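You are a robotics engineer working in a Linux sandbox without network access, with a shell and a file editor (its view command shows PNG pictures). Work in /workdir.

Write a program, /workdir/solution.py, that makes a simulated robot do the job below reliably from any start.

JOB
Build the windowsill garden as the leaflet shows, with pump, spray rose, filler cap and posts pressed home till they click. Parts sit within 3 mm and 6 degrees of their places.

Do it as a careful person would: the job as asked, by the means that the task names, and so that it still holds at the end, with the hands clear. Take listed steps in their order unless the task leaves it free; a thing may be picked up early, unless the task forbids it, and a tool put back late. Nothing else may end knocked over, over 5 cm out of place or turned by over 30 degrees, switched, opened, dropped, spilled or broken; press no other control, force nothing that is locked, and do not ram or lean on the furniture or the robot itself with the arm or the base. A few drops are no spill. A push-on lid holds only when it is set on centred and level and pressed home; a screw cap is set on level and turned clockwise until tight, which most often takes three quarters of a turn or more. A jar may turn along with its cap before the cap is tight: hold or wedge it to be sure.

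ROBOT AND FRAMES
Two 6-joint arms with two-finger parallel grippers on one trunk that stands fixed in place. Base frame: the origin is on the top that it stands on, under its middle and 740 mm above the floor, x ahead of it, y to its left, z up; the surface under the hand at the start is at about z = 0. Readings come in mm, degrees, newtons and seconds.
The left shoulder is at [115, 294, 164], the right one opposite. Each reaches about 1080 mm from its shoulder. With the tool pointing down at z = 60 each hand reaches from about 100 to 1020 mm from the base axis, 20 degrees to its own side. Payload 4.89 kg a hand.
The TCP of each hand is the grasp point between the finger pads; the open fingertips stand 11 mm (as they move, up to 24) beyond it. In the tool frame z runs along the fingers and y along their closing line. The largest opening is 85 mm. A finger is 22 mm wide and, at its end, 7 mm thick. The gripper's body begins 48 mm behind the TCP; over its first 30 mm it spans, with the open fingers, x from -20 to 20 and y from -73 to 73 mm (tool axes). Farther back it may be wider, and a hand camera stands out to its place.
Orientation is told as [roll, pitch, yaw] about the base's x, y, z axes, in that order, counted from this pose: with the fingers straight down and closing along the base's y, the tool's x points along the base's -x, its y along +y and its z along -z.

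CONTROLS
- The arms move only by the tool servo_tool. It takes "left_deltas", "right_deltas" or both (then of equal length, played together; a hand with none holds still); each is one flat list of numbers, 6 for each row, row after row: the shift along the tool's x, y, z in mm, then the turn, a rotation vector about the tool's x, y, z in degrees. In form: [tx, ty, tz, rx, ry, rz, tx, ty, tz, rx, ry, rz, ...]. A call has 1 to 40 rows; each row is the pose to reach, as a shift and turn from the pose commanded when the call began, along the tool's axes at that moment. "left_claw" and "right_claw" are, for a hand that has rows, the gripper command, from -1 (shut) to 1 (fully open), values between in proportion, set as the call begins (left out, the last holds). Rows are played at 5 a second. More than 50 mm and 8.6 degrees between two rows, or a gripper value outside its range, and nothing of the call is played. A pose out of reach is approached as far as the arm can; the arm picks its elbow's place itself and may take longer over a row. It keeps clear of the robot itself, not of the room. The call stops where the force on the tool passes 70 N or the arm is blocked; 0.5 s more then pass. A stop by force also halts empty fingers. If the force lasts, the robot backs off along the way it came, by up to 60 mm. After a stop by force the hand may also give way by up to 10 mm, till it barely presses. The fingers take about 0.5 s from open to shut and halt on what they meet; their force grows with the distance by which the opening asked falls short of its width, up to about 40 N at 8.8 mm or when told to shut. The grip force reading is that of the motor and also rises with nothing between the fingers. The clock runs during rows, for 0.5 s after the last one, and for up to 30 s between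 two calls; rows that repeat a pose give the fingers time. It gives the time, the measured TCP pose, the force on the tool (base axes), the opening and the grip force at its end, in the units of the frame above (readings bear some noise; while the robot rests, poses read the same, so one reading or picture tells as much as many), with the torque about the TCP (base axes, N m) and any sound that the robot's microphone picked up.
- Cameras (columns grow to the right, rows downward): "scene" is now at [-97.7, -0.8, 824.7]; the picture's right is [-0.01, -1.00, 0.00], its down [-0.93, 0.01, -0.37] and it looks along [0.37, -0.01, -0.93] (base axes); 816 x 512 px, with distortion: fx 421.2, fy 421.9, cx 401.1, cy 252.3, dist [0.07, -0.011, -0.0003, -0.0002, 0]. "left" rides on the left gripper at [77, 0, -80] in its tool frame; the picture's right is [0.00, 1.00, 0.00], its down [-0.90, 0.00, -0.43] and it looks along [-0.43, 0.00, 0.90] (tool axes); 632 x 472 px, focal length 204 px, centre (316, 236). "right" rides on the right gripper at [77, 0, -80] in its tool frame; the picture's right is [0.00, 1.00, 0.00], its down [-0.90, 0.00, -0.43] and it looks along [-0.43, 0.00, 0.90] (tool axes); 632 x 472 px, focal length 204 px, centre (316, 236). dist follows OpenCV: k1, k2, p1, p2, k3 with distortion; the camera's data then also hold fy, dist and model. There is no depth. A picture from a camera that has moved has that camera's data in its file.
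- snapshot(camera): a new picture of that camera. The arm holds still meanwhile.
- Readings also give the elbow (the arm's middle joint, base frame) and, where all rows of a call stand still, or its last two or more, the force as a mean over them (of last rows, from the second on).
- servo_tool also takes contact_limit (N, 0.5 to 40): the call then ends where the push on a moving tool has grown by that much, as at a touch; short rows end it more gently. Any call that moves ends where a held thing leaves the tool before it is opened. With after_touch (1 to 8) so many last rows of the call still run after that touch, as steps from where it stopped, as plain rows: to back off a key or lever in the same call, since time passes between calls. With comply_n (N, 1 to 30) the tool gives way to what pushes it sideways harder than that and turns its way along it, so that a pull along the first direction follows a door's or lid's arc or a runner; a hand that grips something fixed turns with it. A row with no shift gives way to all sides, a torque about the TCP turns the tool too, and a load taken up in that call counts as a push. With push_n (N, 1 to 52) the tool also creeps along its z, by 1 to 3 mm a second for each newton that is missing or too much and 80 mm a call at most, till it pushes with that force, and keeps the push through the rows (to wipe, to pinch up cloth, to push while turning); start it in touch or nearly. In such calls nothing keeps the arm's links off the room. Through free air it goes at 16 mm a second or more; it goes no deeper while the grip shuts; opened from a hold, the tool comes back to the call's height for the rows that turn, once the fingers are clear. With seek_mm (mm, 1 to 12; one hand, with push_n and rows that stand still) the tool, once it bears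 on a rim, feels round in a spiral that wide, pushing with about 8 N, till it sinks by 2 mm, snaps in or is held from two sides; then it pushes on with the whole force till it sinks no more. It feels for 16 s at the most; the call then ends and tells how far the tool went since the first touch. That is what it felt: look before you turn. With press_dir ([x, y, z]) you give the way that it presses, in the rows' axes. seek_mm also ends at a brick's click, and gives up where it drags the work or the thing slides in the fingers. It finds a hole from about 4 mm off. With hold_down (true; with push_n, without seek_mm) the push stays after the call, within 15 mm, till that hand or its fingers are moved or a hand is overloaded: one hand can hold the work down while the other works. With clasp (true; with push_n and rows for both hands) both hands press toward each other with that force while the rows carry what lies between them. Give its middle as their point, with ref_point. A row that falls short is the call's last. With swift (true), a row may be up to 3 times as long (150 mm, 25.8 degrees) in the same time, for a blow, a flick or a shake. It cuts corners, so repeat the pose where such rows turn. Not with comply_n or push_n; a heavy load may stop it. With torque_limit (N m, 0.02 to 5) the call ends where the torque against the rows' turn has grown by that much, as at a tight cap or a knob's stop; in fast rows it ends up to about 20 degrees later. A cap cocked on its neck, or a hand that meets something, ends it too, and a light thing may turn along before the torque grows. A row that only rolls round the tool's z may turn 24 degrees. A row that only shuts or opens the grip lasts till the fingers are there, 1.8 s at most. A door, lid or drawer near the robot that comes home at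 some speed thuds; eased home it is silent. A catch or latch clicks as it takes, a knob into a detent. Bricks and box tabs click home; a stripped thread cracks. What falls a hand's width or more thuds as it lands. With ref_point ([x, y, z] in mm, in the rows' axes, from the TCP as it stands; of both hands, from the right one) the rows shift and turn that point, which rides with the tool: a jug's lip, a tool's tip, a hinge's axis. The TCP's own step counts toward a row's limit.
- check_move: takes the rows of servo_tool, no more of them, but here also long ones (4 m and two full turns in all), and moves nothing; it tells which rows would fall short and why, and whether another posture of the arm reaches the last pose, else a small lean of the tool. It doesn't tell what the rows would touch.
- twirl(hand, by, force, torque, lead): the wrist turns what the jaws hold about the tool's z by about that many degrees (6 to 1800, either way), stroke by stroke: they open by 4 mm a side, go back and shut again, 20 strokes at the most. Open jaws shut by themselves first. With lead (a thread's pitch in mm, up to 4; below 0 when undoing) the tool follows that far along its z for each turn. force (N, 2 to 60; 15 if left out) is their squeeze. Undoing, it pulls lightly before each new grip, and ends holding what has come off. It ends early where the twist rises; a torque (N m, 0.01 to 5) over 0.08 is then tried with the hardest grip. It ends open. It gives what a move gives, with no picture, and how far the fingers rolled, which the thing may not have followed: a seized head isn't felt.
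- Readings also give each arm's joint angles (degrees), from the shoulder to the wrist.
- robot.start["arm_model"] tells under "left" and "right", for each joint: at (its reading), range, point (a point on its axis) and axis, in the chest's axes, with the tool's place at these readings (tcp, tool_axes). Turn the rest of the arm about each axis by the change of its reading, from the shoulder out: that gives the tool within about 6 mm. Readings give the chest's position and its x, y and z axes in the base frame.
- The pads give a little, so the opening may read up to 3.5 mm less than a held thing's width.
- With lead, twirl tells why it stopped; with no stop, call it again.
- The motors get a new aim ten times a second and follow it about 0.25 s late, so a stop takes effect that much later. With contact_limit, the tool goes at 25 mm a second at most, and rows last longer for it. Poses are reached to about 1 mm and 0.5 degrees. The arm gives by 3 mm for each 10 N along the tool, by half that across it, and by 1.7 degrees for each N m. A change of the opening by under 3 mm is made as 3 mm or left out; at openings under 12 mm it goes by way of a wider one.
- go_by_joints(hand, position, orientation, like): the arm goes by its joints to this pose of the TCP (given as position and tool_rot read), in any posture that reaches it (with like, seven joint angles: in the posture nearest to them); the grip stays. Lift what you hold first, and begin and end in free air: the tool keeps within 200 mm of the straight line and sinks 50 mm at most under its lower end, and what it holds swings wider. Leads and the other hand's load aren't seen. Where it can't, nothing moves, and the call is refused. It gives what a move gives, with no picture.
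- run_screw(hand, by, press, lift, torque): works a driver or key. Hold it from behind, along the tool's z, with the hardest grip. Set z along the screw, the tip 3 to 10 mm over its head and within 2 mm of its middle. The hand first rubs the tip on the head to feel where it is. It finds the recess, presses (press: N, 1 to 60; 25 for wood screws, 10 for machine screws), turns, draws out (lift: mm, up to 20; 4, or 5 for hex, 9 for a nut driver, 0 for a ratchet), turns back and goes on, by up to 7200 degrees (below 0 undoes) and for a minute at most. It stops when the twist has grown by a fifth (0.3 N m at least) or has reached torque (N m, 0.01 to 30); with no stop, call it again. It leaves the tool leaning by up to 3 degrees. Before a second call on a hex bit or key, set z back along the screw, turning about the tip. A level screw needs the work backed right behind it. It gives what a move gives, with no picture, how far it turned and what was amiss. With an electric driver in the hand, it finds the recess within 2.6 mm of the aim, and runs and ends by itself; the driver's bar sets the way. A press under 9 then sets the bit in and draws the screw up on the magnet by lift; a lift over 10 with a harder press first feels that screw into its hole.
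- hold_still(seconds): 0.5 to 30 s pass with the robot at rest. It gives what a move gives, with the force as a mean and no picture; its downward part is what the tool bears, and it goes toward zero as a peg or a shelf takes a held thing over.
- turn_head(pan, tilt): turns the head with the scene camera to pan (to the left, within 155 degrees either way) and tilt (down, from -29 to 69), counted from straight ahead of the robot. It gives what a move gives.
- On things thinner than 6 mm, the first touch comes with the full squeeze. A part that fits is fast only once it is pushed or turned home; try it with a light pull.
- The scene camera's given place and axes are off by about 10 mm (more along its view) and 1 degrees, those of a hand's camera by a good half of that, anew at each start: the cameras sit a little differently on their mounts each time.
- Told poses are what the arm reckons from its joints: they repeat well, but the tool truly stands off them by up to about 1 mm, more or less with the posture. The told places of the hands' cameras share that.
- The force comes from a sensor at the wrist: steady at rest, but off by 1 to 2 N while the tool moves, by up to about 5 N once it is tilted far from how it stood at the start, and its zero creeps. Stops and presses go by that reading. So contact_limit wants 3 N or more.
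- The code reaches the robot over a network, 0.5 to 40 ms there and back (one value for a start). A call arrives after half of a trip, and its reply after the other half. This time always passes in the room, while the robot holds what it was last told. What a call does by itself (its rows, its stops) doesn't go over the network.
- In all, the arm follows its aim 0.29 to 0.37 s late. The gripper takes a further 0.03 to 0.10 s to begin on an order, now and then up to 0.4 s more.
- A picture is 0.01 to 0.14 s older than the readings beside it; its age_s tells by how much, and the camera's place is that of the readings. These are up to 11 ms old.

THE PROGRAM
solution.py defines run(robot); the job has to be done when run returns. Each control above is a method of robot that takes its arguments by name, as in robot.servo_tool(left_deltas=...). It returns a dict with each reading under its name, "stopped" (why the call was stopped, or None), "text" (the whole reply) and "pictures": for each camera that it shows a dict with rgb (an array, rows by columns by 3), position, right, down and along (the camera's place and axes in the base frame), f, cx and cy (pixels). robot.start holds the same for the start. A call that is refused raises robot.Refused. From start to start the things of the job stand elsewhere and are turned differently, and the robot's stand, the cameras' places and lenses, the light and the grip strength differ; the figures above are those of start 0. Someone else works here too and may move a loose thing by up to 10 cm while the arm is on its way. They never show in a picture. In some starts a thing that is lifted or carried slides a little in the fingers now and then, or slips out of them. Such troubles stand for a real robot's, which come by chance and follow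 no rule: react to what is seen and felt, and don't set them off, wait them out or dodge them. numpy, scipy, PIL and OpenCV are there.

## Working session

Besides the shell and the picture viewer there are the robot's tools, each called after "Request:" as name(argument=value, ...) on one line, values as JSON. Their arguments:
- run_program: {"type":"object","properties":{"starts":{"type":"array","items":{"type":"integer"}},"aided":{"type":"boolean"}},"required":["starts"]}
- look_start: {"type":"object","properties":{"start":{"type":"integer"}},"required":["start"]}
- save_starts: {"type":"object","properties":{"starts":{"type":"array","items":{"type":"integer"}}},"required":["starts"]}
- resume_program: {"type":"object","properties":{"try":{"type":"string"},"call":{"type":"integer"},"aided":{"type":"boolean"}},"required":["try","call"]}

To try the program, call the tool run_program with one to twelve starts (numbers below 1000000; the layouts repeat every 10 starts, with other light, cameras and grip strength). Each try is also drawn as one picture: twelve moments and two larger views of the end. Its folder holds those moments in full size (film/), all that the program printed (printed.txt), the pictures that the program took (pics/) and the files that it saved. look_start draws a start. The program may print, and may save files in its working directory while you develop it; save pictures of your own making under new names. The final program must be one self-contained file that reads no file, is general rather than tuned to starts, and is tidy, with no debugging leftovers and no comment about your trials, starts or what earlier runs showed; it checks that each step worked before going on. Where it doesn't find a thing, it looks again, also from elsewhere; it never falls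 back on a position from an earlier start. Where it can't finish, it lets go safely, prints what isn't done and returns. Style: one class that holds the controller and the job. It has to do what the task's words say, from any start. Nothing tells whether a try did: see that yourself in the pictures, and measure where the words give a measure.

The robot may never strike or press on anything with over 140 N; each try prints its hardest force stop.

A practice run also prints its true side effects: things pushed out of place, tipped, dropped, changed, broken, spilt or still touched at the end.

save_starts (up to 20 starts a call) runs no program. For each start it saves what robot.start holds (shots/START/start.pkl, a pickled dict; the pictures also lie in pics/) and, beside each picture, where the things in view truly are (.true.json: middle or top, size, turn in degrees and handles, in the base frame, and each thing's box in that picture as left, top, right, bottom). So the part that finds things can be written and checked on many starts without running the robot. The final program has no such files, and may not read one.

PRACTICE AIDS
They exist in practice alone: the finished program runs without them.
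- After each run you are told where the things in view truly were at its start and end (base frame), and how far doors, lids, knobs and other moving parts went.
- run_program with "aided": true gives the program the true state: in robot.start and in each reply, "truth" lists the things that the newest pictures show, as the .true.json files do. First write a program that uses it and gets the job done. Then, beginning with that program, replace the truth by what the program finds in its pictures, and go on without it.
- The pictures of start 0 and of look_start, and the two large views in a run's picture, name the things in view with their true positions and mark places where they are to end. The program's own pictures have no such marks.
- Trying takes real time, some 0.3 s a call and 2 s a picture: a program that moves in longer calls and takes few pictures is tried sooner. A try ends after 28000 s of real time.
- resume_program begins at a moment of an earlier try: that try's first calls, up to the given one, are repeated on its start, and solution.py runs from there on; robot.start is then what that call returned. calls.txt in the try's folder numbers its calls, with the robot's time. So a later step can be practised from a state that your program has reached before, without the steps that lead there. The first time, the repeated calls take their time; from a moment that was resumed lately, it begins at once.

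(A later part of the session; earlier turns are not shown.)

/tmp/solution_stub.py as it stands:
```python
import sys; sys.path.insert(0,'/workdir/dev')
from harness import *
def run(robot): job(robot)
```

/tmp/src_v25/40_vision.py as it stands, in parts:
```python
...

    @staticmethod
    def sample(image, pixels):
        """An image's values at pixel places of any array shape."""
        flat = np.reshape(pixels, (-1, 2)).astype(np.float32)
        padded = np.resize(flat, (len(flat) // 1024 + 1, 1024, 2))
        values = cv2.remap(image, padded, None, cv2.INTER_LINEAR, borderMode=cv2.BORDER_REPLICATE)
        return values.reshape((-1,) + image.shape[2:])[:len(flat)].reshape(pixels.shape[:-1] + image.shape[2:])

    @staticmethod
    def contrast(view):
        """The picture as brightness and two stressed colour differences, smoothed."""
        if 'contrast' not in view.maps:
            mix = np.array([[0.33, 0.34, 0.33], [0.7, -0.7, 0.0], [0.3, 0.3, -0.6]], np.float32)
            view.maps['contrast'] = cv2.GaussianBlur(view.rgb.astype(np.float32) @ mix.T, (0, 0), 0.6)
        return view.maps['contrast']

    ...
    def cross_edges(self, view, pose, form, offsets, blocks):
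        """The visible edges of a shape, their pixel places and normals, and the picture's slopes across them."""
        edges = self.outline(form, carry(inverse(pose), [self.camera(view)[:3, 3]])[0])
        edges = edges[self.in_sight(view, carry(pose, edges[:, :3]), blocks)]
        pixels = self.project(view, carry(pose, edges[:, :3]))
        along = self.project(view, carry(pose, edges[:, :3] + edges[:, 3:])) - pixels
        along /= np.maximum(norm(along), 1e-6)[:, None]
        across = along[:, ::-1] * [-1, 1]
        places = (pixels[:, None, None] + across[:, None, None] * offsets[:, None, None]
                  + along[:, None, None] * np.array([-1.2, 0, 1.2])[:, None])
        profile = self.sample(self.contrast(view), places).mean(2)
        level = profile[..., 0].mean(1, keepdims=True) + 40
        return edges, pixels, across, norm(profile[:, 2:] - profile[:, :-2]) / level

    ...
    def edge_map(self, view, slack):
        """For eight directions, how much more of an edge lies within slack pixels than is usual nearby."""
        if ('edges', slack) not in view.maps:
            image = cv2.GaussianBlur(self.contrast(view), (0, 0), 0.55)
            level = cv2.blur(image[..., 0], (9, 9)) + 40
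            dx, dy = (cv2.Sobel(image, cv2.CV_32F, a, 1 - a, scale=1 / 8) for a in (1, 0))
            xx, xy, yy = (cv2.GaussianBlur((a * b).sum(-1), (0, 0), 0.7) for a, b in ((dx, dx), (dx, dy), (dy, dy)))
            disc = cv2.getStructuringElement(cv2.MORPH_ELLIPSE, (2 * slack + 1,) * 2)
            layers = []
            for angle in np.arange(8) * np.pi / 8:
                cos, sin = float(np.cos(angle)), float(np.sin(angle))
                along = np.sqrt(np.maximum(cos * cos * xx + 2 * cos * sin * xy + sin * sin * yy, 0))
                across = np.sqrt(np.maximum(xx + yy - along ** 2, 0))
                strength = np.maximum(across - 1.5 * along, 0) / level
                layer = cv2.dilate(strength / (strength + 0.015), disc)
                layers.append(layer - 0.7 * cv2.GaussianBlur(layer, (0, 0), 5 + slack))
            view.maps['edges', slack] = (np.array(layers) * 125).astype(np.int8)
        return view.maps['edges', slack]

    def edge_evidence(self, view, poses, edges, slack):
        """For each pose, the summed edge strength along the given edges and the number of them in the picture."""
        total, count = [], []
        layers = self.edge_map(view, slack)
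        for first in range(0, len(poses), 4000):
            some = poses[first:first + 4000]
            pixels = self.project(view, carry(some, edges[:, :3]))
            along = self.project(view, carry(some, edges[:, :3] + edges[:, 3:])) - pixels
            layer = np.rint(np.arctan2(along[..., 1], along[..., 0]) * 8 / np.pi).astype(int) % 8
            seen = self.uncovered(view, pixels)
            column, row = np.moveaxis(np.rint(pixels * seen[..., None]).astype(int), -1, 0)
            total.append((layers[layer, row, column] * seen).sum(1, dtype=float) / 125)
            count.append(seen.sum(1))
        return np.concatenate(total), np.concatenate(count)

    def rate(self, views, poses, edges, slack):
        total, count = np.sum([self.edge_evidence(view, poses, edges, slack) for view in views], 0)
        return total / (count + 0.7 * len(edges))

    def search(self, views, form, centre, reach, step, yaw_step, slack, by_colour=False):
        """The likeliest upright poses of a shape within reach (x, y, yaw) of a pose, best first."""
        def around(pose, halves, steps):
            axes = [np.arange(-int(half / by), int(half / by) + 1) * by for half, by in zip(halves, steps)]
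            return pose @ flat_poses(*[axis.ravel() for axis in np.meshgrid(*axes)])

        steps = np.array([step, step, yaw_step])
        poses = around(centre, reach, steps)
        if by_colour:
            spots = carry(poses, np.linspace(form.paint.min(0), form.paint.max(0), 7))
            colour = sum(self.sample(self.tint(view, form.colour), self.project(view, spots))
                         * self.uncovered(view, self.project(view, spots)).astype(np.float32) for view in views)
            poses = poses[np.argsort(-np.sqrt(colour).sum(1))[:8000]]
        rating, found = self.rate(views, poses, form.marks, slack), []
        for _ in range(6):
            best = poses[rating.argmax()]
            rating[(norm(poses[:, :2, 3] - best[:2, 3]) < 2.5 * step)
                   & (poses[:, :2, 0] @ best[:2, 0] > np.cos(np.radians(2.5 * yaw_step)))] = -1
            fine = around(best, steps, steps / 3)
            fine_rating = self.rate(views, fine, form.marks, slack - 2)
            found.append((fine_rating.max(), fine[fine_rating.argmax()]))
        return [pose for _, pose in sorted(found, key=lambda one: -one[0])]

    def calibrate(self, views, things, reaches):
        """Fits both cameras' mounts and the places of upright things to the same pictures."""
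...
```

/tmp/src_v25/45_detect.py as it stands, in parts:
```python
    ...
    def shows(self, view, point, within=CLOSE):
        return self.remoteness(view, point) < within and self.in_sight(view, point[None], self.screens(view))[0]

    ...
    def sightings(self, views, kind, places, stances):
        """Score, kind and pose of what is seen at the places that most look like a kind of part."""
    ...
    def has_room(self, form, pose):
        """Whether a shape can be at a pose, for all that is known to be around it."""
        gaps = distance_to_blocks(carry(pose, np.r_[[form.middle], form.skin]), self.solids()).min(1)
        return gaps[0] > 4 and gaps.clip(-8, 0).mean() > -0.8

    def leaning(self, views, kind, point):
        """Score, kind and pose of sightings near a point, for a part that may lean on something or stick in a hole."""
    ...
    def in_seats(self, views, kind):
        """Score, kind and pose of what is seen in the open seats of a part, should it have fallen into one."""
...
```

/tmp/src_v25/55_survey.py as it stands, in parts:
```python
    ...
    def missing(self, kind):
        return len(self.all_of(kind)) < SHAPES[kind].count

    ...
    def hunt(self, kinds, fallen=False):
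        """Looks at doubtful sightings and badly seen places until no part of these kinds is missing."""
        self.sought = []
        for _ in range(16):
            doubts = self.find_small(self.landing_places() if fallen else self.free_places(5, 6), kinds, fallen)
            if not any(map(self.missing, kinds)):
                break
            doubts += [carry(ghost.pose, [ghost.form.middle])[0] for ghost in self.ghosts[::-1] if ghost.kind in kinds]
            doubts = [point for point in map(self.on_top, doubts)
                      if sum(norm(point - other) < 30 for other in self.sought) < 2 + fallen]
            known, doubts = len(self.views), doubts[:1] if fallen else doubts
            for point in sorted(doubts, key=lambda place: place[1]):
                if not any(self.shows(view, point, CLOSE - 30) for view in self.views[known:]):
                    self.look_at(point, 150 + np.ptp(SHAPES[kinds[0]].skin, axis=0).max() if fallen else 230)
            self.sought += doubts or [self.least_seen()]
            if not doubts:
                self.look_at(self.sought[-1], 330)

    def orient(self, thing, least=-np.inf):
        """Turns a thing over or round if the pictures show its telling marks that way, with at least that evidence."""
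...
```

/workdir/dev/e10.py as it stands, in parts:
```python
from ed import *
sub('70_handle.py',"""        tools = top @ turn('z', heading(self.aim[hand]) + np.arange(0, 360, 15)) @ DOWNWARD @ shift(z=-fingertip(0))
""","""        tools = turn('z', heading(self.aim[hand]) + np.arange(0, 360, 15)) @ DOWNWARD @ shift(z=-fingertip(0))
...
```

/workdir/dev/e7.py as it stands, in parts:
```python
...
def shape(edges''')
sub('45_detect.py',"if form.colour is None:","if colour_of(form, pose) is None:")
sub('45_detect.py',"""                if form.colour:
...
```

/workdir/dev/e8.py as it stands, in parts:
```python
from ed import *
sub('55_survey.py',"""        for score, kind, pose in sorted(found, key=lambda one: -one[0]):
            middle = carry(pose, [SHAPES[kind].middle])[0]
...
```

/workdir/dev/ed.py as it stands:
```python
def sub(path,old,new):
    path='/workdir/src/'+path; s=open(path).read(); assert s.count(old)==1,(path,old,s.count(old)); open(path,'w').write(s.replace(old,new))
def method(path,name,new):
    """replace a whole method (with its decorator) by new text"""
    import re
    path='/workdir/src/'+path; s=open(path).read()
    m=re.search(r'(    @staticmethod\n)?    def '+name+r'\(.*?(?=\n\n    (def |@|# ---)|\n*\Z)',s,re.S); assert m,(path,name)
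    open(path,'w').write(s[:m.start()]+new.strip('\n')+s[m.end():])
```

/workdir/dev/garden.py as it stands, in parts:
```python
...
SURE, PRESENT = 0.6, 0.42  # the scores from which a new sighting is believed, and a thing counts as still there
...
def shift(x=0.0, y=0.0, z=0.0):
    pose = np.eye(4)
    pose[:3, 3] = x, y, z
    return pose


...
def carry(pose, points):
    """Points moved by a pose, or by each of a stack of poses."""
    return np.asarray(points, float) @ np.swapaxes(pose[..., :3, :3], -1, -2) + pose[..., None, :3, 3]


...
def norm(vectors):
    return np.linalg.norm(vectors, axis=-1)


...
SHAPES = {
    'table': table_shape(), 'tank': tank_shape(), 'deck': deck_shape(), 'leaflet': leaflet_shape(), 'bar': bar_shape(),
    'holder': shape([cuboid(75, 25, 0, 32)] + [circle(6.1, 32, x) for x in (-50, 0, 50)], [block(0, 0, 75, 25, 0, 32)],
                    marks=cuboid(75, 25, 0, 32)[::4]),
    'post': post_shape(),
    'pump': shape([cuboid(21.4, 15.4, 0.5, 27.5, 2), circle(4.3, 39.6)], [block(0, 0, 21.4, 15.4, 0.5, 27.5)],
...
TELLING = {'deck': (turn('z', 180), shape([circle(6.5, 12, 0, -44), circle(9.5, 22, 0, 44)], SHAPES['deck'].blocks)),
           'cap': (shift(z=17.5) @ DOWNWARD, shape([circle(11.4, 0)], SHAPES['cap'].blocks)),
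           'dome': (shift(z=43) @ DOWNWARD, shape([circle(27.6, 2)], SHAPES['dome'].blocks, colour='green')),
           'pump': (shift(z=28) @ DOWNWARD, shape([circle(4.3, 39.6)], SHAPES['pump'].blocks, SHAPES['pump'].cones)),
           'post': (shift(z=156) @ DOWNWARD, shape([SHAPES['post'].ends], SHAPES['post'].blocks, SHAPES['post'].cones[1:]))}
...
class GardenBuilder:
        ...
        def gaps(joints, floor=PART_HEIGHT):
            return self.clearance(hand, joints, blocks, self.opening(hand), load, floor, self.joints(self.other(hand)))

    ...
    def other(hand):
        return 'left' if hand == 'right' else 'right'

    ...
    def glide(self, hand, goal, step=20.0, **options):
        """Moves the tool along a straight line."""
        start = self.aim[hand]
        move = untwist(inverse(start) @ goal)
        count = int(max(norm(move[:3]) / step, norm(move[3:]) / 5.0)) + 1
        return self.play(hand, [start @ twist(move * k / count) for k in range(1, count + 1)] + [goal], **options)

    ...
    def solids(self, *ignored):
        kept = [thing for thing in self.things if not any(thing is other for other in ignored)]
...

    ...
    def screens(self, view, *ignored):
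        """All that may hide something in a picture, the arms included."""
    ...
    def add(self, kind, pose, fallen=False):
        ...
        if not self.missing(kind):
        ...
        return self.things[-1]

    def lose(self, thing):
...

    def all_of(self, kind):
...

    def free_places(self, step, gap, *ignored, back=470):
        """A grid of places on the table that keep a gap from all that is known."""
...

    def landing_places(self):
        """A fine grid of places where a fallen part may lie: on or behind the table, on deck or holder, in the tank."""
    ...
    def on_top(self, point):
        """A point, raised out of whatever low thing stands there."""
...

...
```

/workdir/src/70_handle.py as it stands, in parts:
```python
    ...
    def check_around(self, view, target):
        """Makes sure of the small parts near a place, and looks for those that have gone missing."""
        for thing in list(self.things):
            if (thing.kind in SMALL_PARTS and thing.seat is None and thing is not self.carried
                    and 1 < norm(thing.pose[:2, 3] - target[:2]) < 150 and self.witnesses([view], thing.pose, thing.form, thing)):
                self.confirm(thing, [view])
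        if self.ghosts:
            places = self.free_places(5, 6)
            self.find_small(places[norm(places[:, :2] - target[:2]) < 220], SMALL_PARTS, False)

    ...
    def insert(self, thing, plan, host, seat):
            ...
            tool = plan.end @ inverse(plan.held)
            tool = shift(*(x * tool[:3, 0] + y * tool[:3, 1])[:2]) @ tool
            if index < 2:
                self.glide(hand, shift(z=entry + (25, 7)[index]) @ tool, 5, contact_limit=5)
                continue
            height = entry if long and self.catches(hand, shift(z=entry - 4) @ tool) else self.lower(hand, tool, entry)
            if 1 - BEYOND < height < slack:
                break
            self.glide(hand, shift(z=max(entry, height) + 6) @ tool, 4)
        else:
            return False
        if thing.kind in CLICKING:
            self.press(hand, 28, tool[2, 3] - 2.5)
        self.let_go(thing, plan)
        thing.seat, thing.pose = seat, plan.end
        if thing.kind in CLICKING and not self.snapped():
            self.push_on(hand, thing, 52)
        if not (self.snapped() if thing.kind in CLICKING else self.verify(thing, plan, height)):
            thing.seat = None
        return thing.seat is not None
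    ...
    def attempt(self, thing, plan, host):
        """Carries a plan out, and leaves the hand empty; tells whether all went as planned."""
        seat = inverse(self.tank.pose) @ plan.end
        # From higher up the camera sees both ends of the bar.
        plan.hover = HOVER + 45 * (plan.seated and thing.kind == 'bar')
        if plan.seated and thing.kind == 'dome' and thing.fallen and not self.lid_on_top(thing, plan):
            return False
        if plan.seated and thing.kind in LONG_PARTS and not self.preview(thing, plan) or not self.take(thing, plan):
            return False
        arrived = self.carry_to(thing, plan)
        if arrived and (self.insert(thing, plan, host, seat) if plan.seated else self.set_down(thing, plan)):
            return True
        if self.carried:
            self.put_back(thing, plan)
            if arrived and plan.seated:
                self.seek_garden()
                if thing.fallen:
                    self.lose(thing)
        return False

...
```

View /workdir/dev/m1.png

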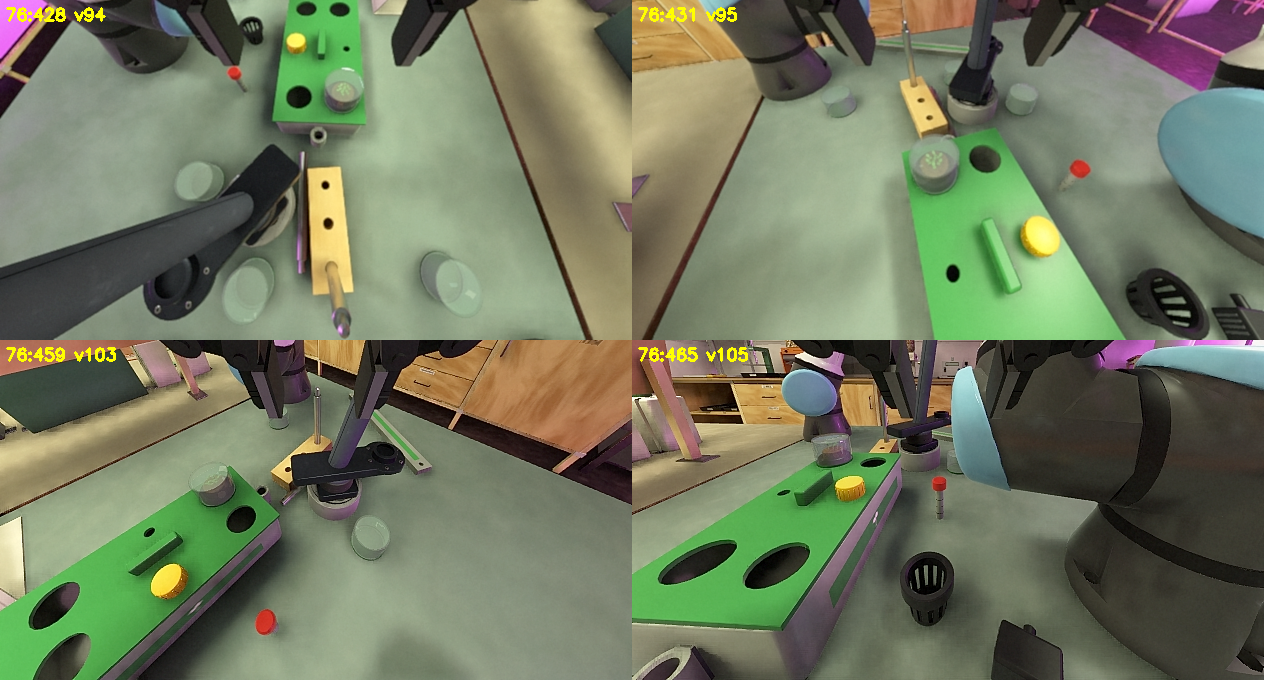

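```bash
cd /workdir/dev; cat > e11.py <<'E'
from ed import *
sub('45_detect.py',"form.skin]), self.solids()).min(1)\n        return gaps[0]","form.skin]), self.screens(self.views[-1])).min(1)\n        return gaps[0]")
method('55_survey.py','find_small','''
    def find_small(self, places, kinds, fallen, least=0.0):
        """Adds the missing parts that close pictures surely show, and gives the places of doubtful sightings.

        How a fallen part lies is believed only once it has been seen from three sides.
        """
        found, doubts = [], []
        for kind in filter(self.missing, kinds):
            stances = SHAPES[kind].stances[:2 if kind == 'dome' else None]
            stances = stances if fallen else stances[kind == 'pump':][:1]
            found += self.sightings(self.views, kind, places, stances) + (self.in_seats(self.views, kind) if fallen else [])
            if (fallen and self.sought and sum(self.shows(view, self.sought[-1]) for view in self.views) > 2
                    and all(score < SURE + 0.15 or name != kind for score, name, _ in found)):
                found += [one for one in self.leaning(self.views, kind, self.sought[-1]) if one[0] > 0.35]
        found = [(score - 0.1 * self.strayed(kind, middle), kind, pose, middle,
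                  sum(self.shows(view, self.on_top(middle)) for view in self.views))
                 for score, kind, pose in found for middle in carry(pose, [SHAPES[kind].middle])]
        for score, kind, pose, middle, sides in sorted(found, key=lambda one: -one[0] - 0.06 * fallen * min(one[4], 2)):
            others = doubts + [carry(thing.pose, [thing.form.middle])[0] for thing in self.all_of(kind)]
            if self.missing(kind) and all(norm(middle - other) > 25 for other in others):
                if sides > 2 * fallen and score > SURE - 0.03 * fallen * min(sides - 1, 4):
                    thing = self.add(kind, pose, fallen)
                    if fallen and kind in TELLING:
                        self.orient(thing)
                elif score > least and len(doubts) < sum(SHAPES[kind].count - len(self.all_of(kind)) for kind in kinds):
                    doubts.append(middle)
        return doubts

    def strayed(self, kind, point):
        """From 0 to 1, how oddly far a point is from where a part of a kind was lost."""
        return min((np.clip((norm((ghost.pose[:3, 3] - point)[:2]) - 100) / 300, 0, 1)
                    for ghost in self.ghosts if ghost.kind == kind), default=0)
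''')
sub('55_survey.py',"""        for _ in range(16):
            doubts = self.find_small(self.landing_places() if fallen else self.free_places(5, 6), kinds, fallen)
""","""        for looks in range(16):
            # Weak sightings get only every other look, so that they can't keep the search from going on.
            least = (SURE - 0.05) * (fallen and looks % 2)
            doubts = self.find_small(self.landing_places() if fallen else self.free_places(5, 6), kinds, fallen, least)
""")
sub('70_handle.py',"""            self.glide(hand, shift(z=max(entry, height) + 6) @ tool, 4)
        else:""","""            self.glide(hand, shift(z=max(entry, height) + 6) @ tool, 4)
            if height > entry + 20:
                return False
        else:""")
sub('70_handle.py',"""                if thing.fallen:
                    self.lose(thing)
""","""                for doubted in [other for other in self.things if other.fallen and other.seat is None]:
                    self.lose(doubted)
""")
E
python3 e11.py; ./build.sh; cd ../runs; . ../dev/f.sh; f 025_start71 318 345 210 | grep -vE 'find_small|look_at' | cut -c1-210; f 025_start70 600 655 150 | grep -E 'slid|check_grip|lower|note_grip|take|play l 3 5' 
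```

```text
1970 dev/garden.py
[318 t745] fit rose (v71) moved [-0.48 -0.33 0 ] [0 0 0.] sup 0.77
[318 t745] confirm <rose [ 717. -210.6 0 ]> (v71) -> True
[318 t745] fit pump (v71) moved [0.17 0 0 ] [0 0 1.82] sup 0.75
[318 t745] confirm <pump [ 800.2 -210 15.4]> (v71) -> True
[318 t745] fit basket (v71) moved [0.56 0.66 0 ] [0 0 -1.1] sup 0.65
[318 t745] confirm <basket [ 708.7 -103.9 14.7]> (v71) -> True
[320 t751] play l 19 None {'contact_limit': 4} err [ 0.11 0.58 -0.04] F [ 0.57 -0.34 0.24] gap 62.5 0.0 
[322 t752] fit basket (v71 v72) moved [-0.2 -0.32 0 ] [0 0 -0.51] sup 0.53
[322 t752] fit basket (v72) moved [-0.08 -0.03 0 ] [0 0 -0.54] sup 0.47
[322 t752] confirm <basket [ 708.5 -104.5 14.7]> (v71 v72) -> True
[324 t755] play l 3 44.5 {} err [ 0.94 -0.41 2.76] F [1.47 0.6 4.62] gap 48.8 16.7 
[326 t756] fit basket (v73) moved [-0.54 0.48 0 ] [0 0 0.4] sup 0.36
[326 t756] note_grip <basket [ 709. -104.4 17.7]> held[ 38. 0.6 -7.5 142.7 0.2 -109.1] v73 -> None
[327 t758] play l 5 None {} err [-0.8 0.6 -3.1] F [-0.44 -0.03 -6.56] gap 48.8 16.0 
[328 t760] play l 7 None {} err [-0.86 -0.01 -2.54] F [-0.44 -0.53 -6.76] gap 48.8 16.5 
[328 t760] take <basket [ 709. -104.4 17.7]> held[ 38. 0.6 -7.5 142.7 0.2 -109.1] -> True
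[329 t766] play l 31 None {} err [-1.19 -0.08 -1.34] F [-3.14 -0.73 -6.46] gap 48.8 16.4 
[329 t766] carry_to <basket [ 709. -104.4 17.7]> held[ 38. 0.6 -7.5 142.7 0.2 -109.1] -> True
[331 t768] check_grip v74 [0.64 0.64]
[333 t775] play l 33 None {'contact_limit': 4} err [0.71 0.02 7.76] F [0.63 0.53 1.1 ] gap 48.8 16.8 : the force on the tool changed by as much as 
[334 t776] play l 3 None {} err [ 0.06 -0.04 2.44] F [-0.47 0.63 5.8 ] gap 48.8 16.6 
[334 t776] lower left [ 533.49 177.98 40.04 -161.91 -41.1 -43.68] 8 -> 3.76
[336 t779] play l 3 56.5 {} err [-0.14 0.06 0.3 ] F [0.2 0.26 0.09] gap 56.9 0.1 
[338 t782] lose <basket [508.9 163.6 14.4]> -> None
[338 t782] set_down <basket [508.9 163.6 14.4]> held[ 38. 0.6 -7.5 142.7 0.2 -109.1] -> True
[339 t785] play r 11 None {} err [ 1.8 -0.29 -1.32] F [-0.18 -0.48 -0.12] gap 39.6 0.0 
[601 t1215] lower left [ 455.5 457.41 38.08 46.58 -173.87 0 ] 8 -> -0.48
[625 t1261] play l 3 51.5 {} err [ 0.04 -0.19 0.78] F [-0.57 -0.08 2. ] gap 55.8 26.2 
[627 t1262] note_grip <dome [455.8 457.4 0.8]> held[ -0.5 0.1 -42.1 0 0 0 ] v133 -> None
[629 t1266] take <dome [455.8 457.4 0.8]> held[ -0.5 0.1 -42.1 0 0 0 ] -> True
[632 t1273] check_grip v134 [0.6 0.6]
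[635 t1275] check_grip v135 [0.43 0.43]
[638 t1278] check_grip v136 [0.38 0.75]
[638 t1278] NOTE slid [ -0.9 -0.2 -13.1] 0.0
[641 t1281] lower left [376.02 181.9 128.32 -62.42 168.83 0 ] 12 -> 4.58
[644 t1284] check_grip v137 [0.66 0.8 ]
[644 t1284] NOTE slid [-0.7 -0.1 -3.2] 0.0
[647 t1288] lower left [377.3 183.14 131.53 -62.42 168.83 0 ] 12 -> 2.17
```

```bash
cd /workdir; free -g | head -2; cp /tmp/solution_stub.py solution.py; cp -r src /tmp/src_v26
```

```text
               total        used        free      shared  buff/cache   available
Mem:               3           0           3           0           0           3
```

Request:
run_program(starts=[80,81,82,83,84,85,86,87,88,89], aided=true)

```text
start 80: the simulator could not run this start; take another

start 81: the simulator could not run this start; take another

start 82: the simulator could not run this start; take another

start 83: the simulator could not run this start; take another

start 84: the simulator could not run this start; take another

start 85: the simulator could not run this start; take another

start 86: the simulator could not run this start; take another

start 87: the simulator could not run this start; take another

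start 88: the simulator could not run this start; take another

start 89: the simulator could not run this start; take another
```

```bash
cd /workdir; uptime; free -m | head -3; ls runs | tail -14; for d in runs/026*; do echo $d $(ls $d | tr '\n' ' ') $(tail -1 $d/log.txt 2>/dev/null | cut -c1-80); done; cat solution.py | head -5; ls -d /tmp/src_v* /tmp/solution_stub.py; ps aux --sort=-rss | head -5 | cut -c1-150; dmesg 2>/dev/null | tail -5; wc -l dev/garden.py
```

```text
 08:22:59 up 11:35,  0 users,  load average: 0.09, 5.86, 12.98
               total        used        free      shared  buff/cache   available
Mem:            3984         276        3794          13          74        3707
Swap:              0           0           0
025_start73
025_start74
025_start76
025_start77
026_start80
026_start81
026_start82
026_start83
026_start84
026_start85
026_start86
026_start87
026_start88
026_start89
runs/026_start80 log.txt pics printed.txt replies.txt solution.py state0.pkl views.seq [75 t191] STEP 0 pump tank (0, 0, 6)
runs/026_start81 log.txt pics printed.txt replies.txt solution.py state0.pkl views.seq [79 t192] STEP 0 pump tank (0, 0, 6)
runs/026_start82 log.txt pics printed.txt replies.txt solution.py views.seq [65 t172] look_at [ 192.9 -200. 21.5] 230 -> v18
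runs/026_start83 log.txt pics printed.txt replies.txt solution.py state0.pkl views.seq [83 t208] STEP 0 pump tank (0, 0, 6)
runs/026_start84 log.txt pics printed.txt replies.txt solution.py views.seq [75 t192] find_small arr(36474, 3) (rose dipstick cap pod basket pump) False
runs/026_start85 log.txt pics printed.txt replies.txt solution.py state0.pkl views.seq [104 t264] check_grip v29 [0.54 0.54]
runs/026_start86 log.txt pics printed.txt replies.txt solution.py views.seq [70 t205] look_at [ 97.8 -252. 21.5] 230 -> v19
runs/026_start87 log.txt pics printed.txt replies.txt solution.py views.seq [86 t217] find_small arr(37128, 3) (rose dipstick cap pod basket pump) False
runs/026_start88 log.txt pics printed.txt replies.txt solution.py views.seq [78 t231] look_at [ 591.7 -120.6 8.8] 230 -> v21
runs/026_start89 log.txt pics printed.txt replies.txt solution.py views.seq [78 t240] look_at [295.1 2.5 21.5] 230 -> v21
import sys; sys.path.insert(0,'/workdir/dev')
from harness import *
def run(robot): job(robot)
/tmp/solution_stub.py
/tmp/src_v13
/tmp/src_v17
/tmp/src_v20
/tmp/src_v22
/tmp/src_v23
/tmp/src_v25
/tmp/src_v26
USER       PID %CPU %MEM    VSZ   RSS TTY      STAT START   TIME COMMAND
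root         1  0.3  0.3  66048 13704 ?        S<Ll Jan03   2:37 /process_api --firecracker-init --addr 0.0.0.0:2024 --max-ws-buffer-size 32768 --bloc
agent     5940  0.0  0.1   7112  4232 ?        R    08:22   0:00 ps aux --sort=-rss
agent     5942  0.0  0.0   7696  3364 ?        S    08:22   0:00 cut -c1-150
1970 dev/garden.py
```

```bash
cd /workdir/dev; export OMP_NUM_THREADS=1; cat > e12.py <<'E'
from ed import *
method('40_vision.py','contrast','''
    @staticmethod
    def contrast(view):
        """The picture as brightness and two stressed colour differences, smoothed, in hundredths of a level."""
        if 'contrast' not in view.maps:
            mix = np.array([[33, 34, 33], [70, -70, 0], [30, 30, -60]], np.float32)
            view.maps['contrast'] = np.int16(cv2.GaussianBlur(view.rgb.astype(np.float32) @ mix.T, (0, 0), 0.6))
        return view.maps['contrast']
''')
sub('40_vision.py',"self.sample(self.contrast(view), places).mean(2)","self.sample(self.contrast(view), places).mean(2) / 100")
sub('40_vision.py',"cv2.GaussianBlur(self.contrast(view), (0, 0), 0.55)","cv2.GaussianBlur(self.contrast(view) / np.float32(100), (0, 0), 0.55)")
sub('40_vision.py',"""        for first in range(0, len(poses), 4000):
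            some = poses[first:first + 4000]
""","""        for some in np.array_split(poses, len(poses) // 500 + 1):
""")
sub('40_vision.py',"""            found.append((fine_rating.max(), fine[fine_rating.argmax()]))
""","""            found.append((fine_rating.max(), fine[fine_rating.argmax()]))
        for view, used in product(views, (slack, slack - 2)):
            del view.maps['edges', used]
""")
E
python3 e12.py; ./build.sh; timeout 500 python3 t59.py 026_start83
```

```text
1971 dev/garden.py
import 0s now 92 peak 92 {}
load 0s now 115 peak 115 {}
workplace 18s now 171 peak 234 {'contrast': 14}
holder 26s now 194 peak 236 {'contrast': 14, ('edges', 1): 10}
calib 29s now 194 peak 236 {'contrast': 32, ('edges', 1): 10}
bar 36s now 234 peak 341 {'contrast': 32, ('edges', 1): 24}
small 63s now 368 peak 368 {'contrast': 43, ('edges', np.int64(1)): 45, ('edges', np.int64(2)): 38}
[('tank', 0.0), ('deck', 0.0), ('table', 0.0), ('leaflet', 0.0), ('holder', 0.0), ('post', 2.1), ('post', 0.0), ('bar', 0.0), ('dome', 0.0), ('dome', 0.5), ('pod', 0.3), ('dipstick', 0.0), ('cap', 0.3), ('dome', 0.0), ('dome', 0.0), ('pod', 0.0), ('pod', 0.0), ('basket', 0.0), ('pod', 0.2), ('rose', 0.0), ('basket', 0.0), ('pump', 0.0), ('basket', 0.0), ('basket', 0.0)]
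```

```bash
cd /workdir/dev; cat > e13.py <<'E'
from ed import *
sub('40_vision.py',"""        total, count = np.sum([self.edge_evidence(view, poses, edges, slack) for view in views], 0)
""","""        total, count = sum((self.edge_evidence(view, poses, edges, slack) for view in views), np.zeros((2, len(poses))))
""")
sub('40_vision.py',"        if by_colour:\n","        if by_colour and views:\n")
E
python3 e13.py; ./build.sh; OMP_NUM_THREADS=1 timeout 500 python3 t59.py 026_start81 | tail -2; cp /tmp/solution_stub.py ../solution.py; rm -rf /tmp/src_v27; cp -r ../src /tmp/src_v27
```

```text
1971 dev/garden.py
small 73s now 361 peak 361 {'contrast': 43, ('edges', np.int64(1)): 38, ('edges', np.int64(2)): 38}
[('tank', 0.0), ('deck', 0.0), ('table', 0.0), ('leaflet', 0.0), ('holder', 0.1), ('post', 0.0), ('post', 0.1), ('bar', 0.0), ('dome', 0.1), ('dome', 0.0), ('rose', 0.2), ('dome', 0.0), ('cap', 0.0), ('pod', 0.0), ('dome', 0.0), ('pump', 0.0), ('dipstick', 0.0), ('basket', 0.1), ('basket', 0.1), ('basket', 0.0), ('pod', 0.1), ('basket', 0.0), ('pod', 0.1), ('pod', 0.1)]
```

Request:
run_program(starts=[90,91,92,93,94,95], aided=true)

```text
start 90: the program ran to its end; ended at 1596 s after 901 calls; force stops 0; side effects: none; picture: runs/027_start90/film.png
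truly, at the start (base frame, mm): planting deck middle [363.0, -183.0, 16.0], turned -127.0 degrees; slotted basket middle [300.0, 443.0, 23.0], turned -37.0 degrees; cress pod middle [511.0, 323.0, 32.0], turned 44.0 degrees; growing dome middle [233.0, 376.0, 22.0], turned 19.0 degrees; slotted basket middle [568.0, 579.0, 23.0], turned 11.0 degrees; cress pod middle [404.0, 333.0, 32.0], turned -10.0 degrees; growing dome middle [79.0, 174.0, 22.0], turned 120.0 degrees; slotted basket middle [589.0, 418.0, 23.0], turned 68.0 degrees; cress pod middle [178.0, 261.0, 32.0], turned 117.0 degrees; growing dome middle [72.0, 59.0, 22.0], turned -138.0 degrees; slotted basket middle [619.0, 327.0, 23.0], turned -3.0 degrees; cress pod middle [508.0, 205.0, 32.0], turned -52.0 degrees; growing dome middle [183.0, -126.0, 22.0], turned 21.0 degrees; dipstick middle [300.0, 268.0, 35.0], turned 13.0 degrees; lamp bar middle [-76.0, -142.0, 8.0], turned -48.0 degrees; small pump middle [484.0, 41.0, 16.0], turned -137.0 degrees
truly, at the end (base frame, mm): planting deck middle [322.0, 92.0, 77.0], turned 41.0 degrees; slotted basket middle [374.0, 181.0, 62.0], turned -55.0 degrees; cress pod middle [269.0, 3.0, 74.0], turned -5.0 degrees; growing dome middle [374.0, 182.0, 95.0], turned 74.0 degrees; slotted basket middle [268.0, 4.0, 62.0], turned -68.0 degrees; cress pod middle [418.0, 131.0, 74.0], turned -44.0 degrees; growing dome middle [418.0, 130.0, 95.0], turned 175.0 degrees; slotted basket middle [418.0, 130.0, 62.0], turned 34.0 degrees; cress pod middle [374.0, 181.0, 74.0], turned 67.0 degrees; growing dome middle [226.0, 54.0, 95.0], turned -83.0 degrees; slotted basket middle [225.0, 54.0, 62.0], turned -7.0 degrees; cress pod middle [226.0, 53.0, 74.0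], turned -116.0 degrees; growing dome middle [269.0, 4.0, 95.0], turned 2.0 degrees; dipstick middle [350.0, 59.0, 53.0], turned 8.0 degrees; lamp bar middle [322.0, 91.0, 180.0], turned -140.0 degrees; filler cap middle [293.0, 126.0, 83.0], turned 81.0 degrees
survey True sim 216s real 504s cpu 116s mem 366MB calls 83 pics 24 []
sim 1596s real 2837s cpu 282s mem 366MB calls 901 pics 192

start 91: the program ran to its end; ended at 2139 s after 1138 calls; force stops 0; side effects: none; picture: runs/027_start91/film.png
truly, at the start (base frame, mm): planting deck middle [471.0, -465.0, 16.0], turned 96.0 degrees; slotted basket middle [772.0, 80.0, 23.0], turned -33.0 degrees; cress pod middle [1015.0, 18.0, 32.0], turned -66.0 degrees; growing dome middle [405.0, 54.0, 22.0], turned 66.0 degrees; slotted basket middle [851.0, -140.0, 23.0], turned 179.0 degrees; cress pod middle [1082.0, -122.0, 32.0], turned 118.0 degrees; growing dome middle [550.0, -2.0, 22.0], turned -162.0 degrees; slotted basket middle [754.0, -69.0, 23.0], turned -52.0 degrees; cress pod middle [866.0, -223.0, 32.0], turned -68.0 degrees; growing dome middle [290.0, -388.0, 22.0], turned -118.0 degrees; slotted basket middle [928.0, -64.0, 23.0], turned 126.0 degrees; cress pod middle [1010.0, -111.0, 32.0], turned 18.0 degrees; growing dome middle [263.0, -72.0, 22.0], turned -9.0 degrees; dipstick middle [154.0, -44.0, 35.0], turned -80.0 degrees; lamp bar middle [133.0, -241.0, 8.0], turned -5.0 degrees; small pump middle [787.0, -225.0, 16.0], turned -38.0 degrees
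truly, at the end (base frame, mm): planting deck middle [643.0, -89.0, 77.0], turned 74.0 degrees; slotted basket middle [702.0, -4.0, 62.0], turned -139.0 degrees; cress pod middle [701.0, -4.0, 74.0], turned 172.0 degrees; growing dome middle [584.0, -173.0, 95.0], turned -25.0 degrees; slotted basket middle [584.0, -173.0, 62.0], turned 28.0 degrees; cress pod middle [640.0, 13.0, 74.0], turned -40.0 degrees; growing dome middle [647.0, -191.0, 95.0], turned 92.0 degrees; slotted basket middle [648.0, -192.0, 62.0], turned -158.0 degrees; cress pod middle [647.0, -192.0, 74.0], turned -159.0 degrees; growing dome middle [640.0, 13.0, 95.0], turned 137.0 degrees; slotted basket middle [639.0, 14.0, 62.0], turned 28.0 degrees; cress pod middle [585.0, -173.0, 74.0], turned -103.0 degrees; growing dome middle [701.0, -5.0, 95.0], turned -94.0 degrees; dipstick middle [685.0, -101.0, 53.0], turned 175.0 degrees; lamp bar middle [841.0, 92.0, 8.0], turned 164.0 degrees; filler cap middle [600.0, -77.0, 83.0], turned -84.0 degrees
survey True sim 197s real 466s cpu 128s mem 352MB calls 78 pics 23 []
FAILED step 19 ('bar', 'tank', (0, 0, 172))
sim 2139s real 3635s cpu 451s mem 399MB calls 1138 pics 248

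start 92: the program ran to its end; ended at 1512 s after 929 calls; force stops 0; side effects: none; picture: runs/027_start92/film.png
truly, at the start (base frame, mm): planting deck middle [435.0, -94.0, 16.0], turned -139.0 degrees; slotted basket middle [265.0, 351.0, 23.0], turned 19.0 degrees; cress pod middle [470.0, 204.0, 32.0], turned -8.0 degrees; growing dome middle [108.0, 206.0, 22.0], turned 66.0 degrees; slotted basket middle [195.0, 271.0, 23.0], turned -10.0 degrees; cress pod middle [530.0, 255.0, 32.0], turned -16.0 degrees; growing dome middle [-121.0, -148.0, 22.0], turned 133.0 degrees; slotted basket middle [365.0, 282.0, 23.0], turned -35.0 degrees; cress pod middle [557.0, 179.0, 32.0], turned -124.0 degrees; growing dome middle [225.0, 161.0, 22.0], turned -66.0 degrees; slotted basket middle [469.0, 366.0, 23.0], turned 145.0 degrees; cress pod middle [562.0, 331.0, 32.0], turned 41.0 degrees; growing dome middle [193.0, -201.0, 22.0], turned 150.0 degrees; dipstick middle [141.0, 125.0, 35.0], turned 142.0 degrees; lamp bar middle [-7.0, -181.0, 8.0], turned -51.0 degrees; spray rose middle [519.0, 544.0, 13.0], turned 177.0 degrees
truly, at the end (base frame, mm): planting deck middle [302.0, 59.0, 77.0], turned 38.0 degrees; slotted basket middle [400.0, 94.0, 62.0], turned -108.0 degrees; cress pod middle [247.0, -27.0, 74.0], turned -1.0 degrees; growing dome middle [400.0, 95.0, 95.0], turned 134.0 degrees; slotted basket middle [358.0, 145.0, 62.0], turned -47.0 degrees; cress pod middle [204.0, 25.0, 74.0], turned -53.0 degrees; growing dome middle [358.0, 145.0, 95.0], turned -174.0 degrees; slotted basket middle [205.0, 24.0, 62.0], turned -27.0 degrees; cress pod middle [358.0, 144.0, 74.0], turned -131.0 degrees; growing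 dome middle [245.0, -28.0, 95.0], turned -73.0 degrees; slotted basket middle [246.0, -28.0, 62.0], turned 79.0 degrees; cress pod middle [401.0, 93.0, 74.0], turned 15.0 degrees; growing dome middle [205.0, 25.0, 95.0], turned -141.0 degrees; dipstick middle [330.0, 24.0, 53.0], turned 165.0 degrees; lamp bar middle [303.0, 58.0, 180.0], turned 38.0 degrees; filler cap middle [275.0, 93.0, 83.0], turned 121.0 degrees
survey True sim 244s real 558s cpu 131s mem 368MB calls 83 pics 24 []
sim 1512s real 2829s cpu 215s mem 368MB calls 929 pics 194

start 93: the program ran to its end; ended at 1577 s after 970 calls; force stops 0; side effects: none; picture: runs/027_start93/film.png
truly, at the start (base frame, mm): planting deck middle [540.0, -395.0, 16.0], turned 87.0 degrees; slotted basket middle [774.0, 102.0, 23.0], turned 49.0 degrees; cress pod middle [842.0, -139.0, 32.0], turned -28.0 degrees; growing dome middle [341.0, 90.0, 22.0], turned -111.0 degrees; slotted basket middle [1011.0, -19.0, 23.0], turned 178.0 degrees; cress pod middle [911.0, -131.0, 32.0], turned 60.0 degrees; growing dome middle [416.0, 5.0, 22.0], turned -100.0 degrees; slotted basket middle [756.0, -183.0, 23.0], turned -164.0 degrees; cress pod middle [1002.0, -132.0, 32.0], turned 124.0 degrees; growing dome middle [348.0, -334.0, 22.0], turned -149.0 degrees; slotted basket middle [903.0, 162.0, 23.0], turned 108.0 degrees; cress pod middle [760.0, -28.0, 32.0], turned -153.0 degrees; growing dome middle [7.0, -117.0, 22.0], turned 18.0 degrees; dipstick middle [403.0, -254.0, 35.0], turned 91.0 degrees; lamp bar middle [119.0, -171.0, 8.0], turned -96.0 degrees; small pump middle [524.0, 79.0, 16.0], turned 45.0 degrees
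truly, at the end (base frame, mm): planting deck middle [555.0, -120.0, 77.0], turned -12.0 degrees; slotted basket middle [453.0, -131.0, 62.0], turned 21.0 degrees; cress pod middle [468.0, -66.0, 74.0], turned -25.0 degrees; growing dome middle [453.0, -130.0, 95.0], turned -174.0 degrees; slotted basket middle [659.0, -107.0, 62.0], turned 166.0 degrees; cress pod middle [644.0, -173.0, 74.0], turned 63.0 degrees; growing dome middle [467.0, -66.0, 95.0], turned -126.0 degrees; slotted basket middle [467.0, -66.0, 62.0], turned -160.0 degrees; cress pod middle [659.0, -106.0, 74.0], turned 142.0 degrees; growing dome middle [643.0, -172.0, 95.0], turned -146.0 degrees; slotted basket middle [643.0, -172.0, 62.0], turned 82.0 degrees; cress pod middle [454.0, -130.0, 74.0], turned 164.0 degrees; growing dome middle [659.0, -106.0, 95.0], turned -10.0 degrees; dipstick middle [547.0, -163.0, 53.0], turned 20.0 degrees; lamp bar middle [554.0, -120.0, 180.0], turned 168.0 degrees; filler cap middle [564.0, -76.0, 83.0], turned -4.0 degrees
survey True sim 216s real 484s cpu 106s mem 363MB calls 82 pics 24 []
sim 1577s real 2790s cpu 167s mem 402MB calls 970 pics 205

start 94: the program ran to its end; ended at 2831 s after 1294 calls; force stops 0; side effects: none; picture: runs/027_start94/film.png
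truly, at the start (base frame, mm): planting deck middle [406.0, -96.0, 16.0], turned -121.0 degrees; slotted basket middle [271.0, 243.0, 23.0], turned 84.0 degrees; cress pod middle [424.0, 397.0, 32.0], turned 178.0 degrees; growing dome middle [211.0, -190.0, 22.0], turned -147.0 degrees; slotted basket middle [445.0, 606.0, 23.0], turned -77.0 degrees; cress pod middle [559.0, 432.0, 32.0], turned 21.0 degrees; growing dome middle [-46.0, -319.0, 22.0], turned 163.0 degrees; slotted basket middle [379.0, 341.0, 23.0], turned 37.0 degrees; cress pod middle [234.0, 328.0, 32.0], turned 95.0 degrees; growing dome middle [160.0, 210.0, 22.0], turned 126.0 degrees; slotted basket middle [660.0, 501.0, 23.0], turned -52.0 degrees; cress pod middle [345.0, 465.0, 32.0], turned -3.0 degrees; growing dome middle [105.0, 111.0, 22.0], turned -61.0 degrees; dipstick middle [16.0, 94.0, 35.0], turned -147.0 degrees; lamp bar middle [93.0, -299.0, 8.0], turned 140.0 degrees; small pump middle [626.0, 356.0, 16.0], turned 96.0 degrees
truly, at the end (base frame, mm): planting deck middle [306.0, 89.0, 77.0], turned -132.0 degrees; slotted basket middle [266.0, -6.0, 62.0], turned 71.0 degrees; cress pod middle [396.0, 141.0, 74.0], turned 137.0 degrees; growing dome middle [395.0, 141.0, 95.0], turned 111.0 degrees; slotted basket middle [345.0, 184.0, 62.0], turned -134.0 degrees; cress pod middle [345.0, 184.0, 74.0], turned -5.0 degrees; growing dome middle [267.0, -7.0, 95.0], turned -147.0 degrees; slotted basket middle [215.0, 39.0, 62.0], turned 27.0 degrees; cress pod middle [266.0, -6.0, 74.0], turned 53.0 degrees; growing dome middle [215.0, 39.0, 95.0], turned 101.0 degrees; slotted basket middle [395.0, 140.0, 62.0], turned -79.0 degrees; cress pod middle [216.0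, 39.0, 74.0], turned -74.0 degrees; growing dome middle [345.0, 185.0, 95.0], turned 2.0 degrees; dipstick middle [273.0, 119.0, 53.0], turned -99.0 degrees; lamp bar middle [93.0, -299.0, 8.0], turned 140.0 degrees; filler cap middle [339.0, 60.0, 83.0], turned 35.0 degrees
survey True sim 268s real 577s cpu 134s mem 383MB calls 92 pics 26 []
FAILED step 18 ('post', 'tank', (153, 0, 24.0))
sim 2831s real 4617s cpu 683s mem 387MB calls 1294 pics 282

start 95: the program ran to its end; ended at 1392 s after 855 calls; force stops 0; side effects: none; picture: runs/027_start95/film.png
truly, at the start (base frame, mm): planting deck middle [487.0, -120.0, 16.0], turned -145.0 degrees; slotted basket middle [656.0, 327.0, 23.0], turned -109.0 degrees; cress pod middle [517.0, 240.0, 32.0], turned -3.0 degrees; growing dome middle [99.0, 121.0, 22.0], turned -7.0 degrees; slotted basket middle [499.0, 430.0, 23.0], turned -98.0 degrees; cress pod middle [749.0, 537.0, 32.0], turned 64.0 degrees; growing dome middle [255.0, 153.0, 22.0], turned -22.0 degrees; slotted basket middle [275.0, 345.0, 23.0], turned 65.0 degrees; cress pod middle [399.0, 520.0, 32.0], turned 144.0 degrees; growing dome middle [151.0, 28.0, 22.0], turned -72.0 degrees; slotted basket middle [450.0, 274.0, 23.0], turned 32.0 degrees; cress pod middle [631.0, 165.0, 32.0], turned 0.0 degrees; growing dome middle [328.0, -239.0, 22.0], turned -70.0 degrees; dipstick middle [196.0, -199.0, 35.0], turned -177.0 degrees; lamp bar middle [-55.0, -133.0, 8.0], turned -59.0 degrees; small pump middle [786.0, 340.0, 16.0], turned 71.0 degrees
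truly, at the end (base frame, mm): planting deck middle [386.0, 62.0, 77.0], turned -141.0 degrees; slotted basket middle [484.0, 97.0, 62.0], turned -131.0 degrees; cress pod middle [442.0, 149.0, 74.0], turned -10.0 degrees; growing dome middle [330.0, -24.0, 95.0], turned 3.0 degrees; slotted basket middle [289.0, 27.0, 62.0], turned -149.0 degrees; cress pod middle [330.0, -26.0, 74.0], turned -2.0 degrees; growing dome middle [484.0, 98.0, 95.0], turned -13.0 degrees; slotted basket middle [330.0, -24.0, 62.0], turned 58.0 degrees; cress pod middle [289.0, 27.0, 74.0], turned 63.0 degrees; growing dome middle [288.0, 27.0, 95.0], turned -77.0 degrees; slotted basket middle [442.0, 148.0, 62.0], turned -49.0 degrees; cress pod middle [484.0, 97.0, 74.0], turned 8.0 degrees; growing dome middle [442.0, 149.0, 95.0], turned -46.0 degrees; dipstick middle [359.0, 96.0, 53.0], turned 57.0 degrees; lamp bar middle [386.0, 62.0, 180.0], turned -141.0 degrees; filler cap middle [414.0, 27.0, 83.0], turned -86.0 degrees
survey True sim 217s real 543s cpu 125s mem 371MB calls 83 pics 24 []
sim 1392s real 2574s cpu 165s mem 374MB calls 855 pics 179
```

```bash
cd /workdir; cp dev/solution_v22.py solution.py; python3 dev/brief.py 027_start91 027_start94 | sed -E 's/ +/ /g; s/ hunt\([a-z]*\) seek//g; s/\.0,/,/g' | grep -E '^==|lose|slid|post|bar|pump|rose'
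```

```text
== 027_start91
survey find_workplace=T find_large(holder)=<.......... <found bar [ 134. -240. 16.] tilt0 true[133, -241, 8.0]t0> find_large(bar)=<..... hunt(rose)
[78 t197] 0 pump: take(R 28.5r) <slid [ 0.6 -0. -4.1] 0.1> 0.46 take(R 19.3r)=RAISED lose(pump) recover... <found pump [640. 172. 15.] tilt90 true[639, 166, 16.0]t90> take(R 19.5r) -2.0 lose(pump) take(R 3.0s)=False... <found pump [464. 188. 14.] tilt0 true[463, 188, 20.0]t0> take(R 4.3s) 1.94 press28(31) 1.49 SNAP press52(33) | 1,0 z6
[222 t545] 1 rose: take(R 2.9s) 8.31 11.1 9.11 10.8 11.1 2.01 SNAP press28(9)
[871 t1472] 17 post: take(R 2.8s) <slid [ 0. 0. -6.1] 0.0> 3.76 SNAP press28(25)
[908 t1530] 18 post: take(R 2.2s) 1.58 SNAP press28(24)
[942 t1576] 19 bar: take(L 16.4r) <slid [ 0.8 -0.6 -3.4] 5.3> 46.0 carry_to=False 80.8 lose(bar) put_back.......... find_large(bar) seek.......... find_large(bar) seek.......... find_large(bar) seek.......... find_large(bar) seek.......... find_large(bar) seek <FAILED>
== 027_start94
survey find_workplace=T find_large(holder)=<.......... <found bar [ 92. -299. 16.] tilt0 true[93, -299, 8.0]t0> find_large(bar)=<........ hunt(rose)
[92 t268] 0 pump: take(L 29.3r) <slid [ 0.1 0.1 -12.5] 0.0> -0.7 take(L 20.7r) 0.73 take(L 3.5s) 3.77 4.17 5.77 3.77 3.67 3.67 5.67 5.67 5.77 5.67 5.87 5.67 <slid [-0.5 0.1 -9. ] 0.1> 4.40 5.90 5.70 6.10 insert=False 9.00 put_back... seek_garden lose(pump) take(L 4.7s)=False...~ <found pump [517. 391. 14.] tilt0 true[517, 391, 20.0]t0> take(L 6.9s) 3.91 1.21 press28(29) 1.62 SNAP press52(26) | -0,-1 z6
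[350 t694] 1 rose: take(L 13.5r) -0.5 take(L 3.2s) 6.61 SNAP press28(6) | 1,-1 z34
[619 t1074] 8 basket: take(L 6.5s)=RAISED lose(basket) recover... <found basket [271. 241. 30.] tilt0 true[271, 241, 23.0]t0> take(L 6.0s) 0.35 ver.74 | 98,33 z39
[940 t1613] 17 post: take(R 2.7s) 1.96 SNAP press28(26)
[977 t1670] 18 post: take(R 2.2s) insert=RAISED lose(post) recover.. <found post [ 96. -154. -30.] tilt0> -3.7 press0(1) lose(post) drag....~..~..~......... <found post [389. 197. 136.] tilt0> lose(post) take(R 4.8s)=False........................................................ <found post [ 137. -128. -11.] tilt0> -3.2 press0(0) lose(post) drag <FAILED>
```

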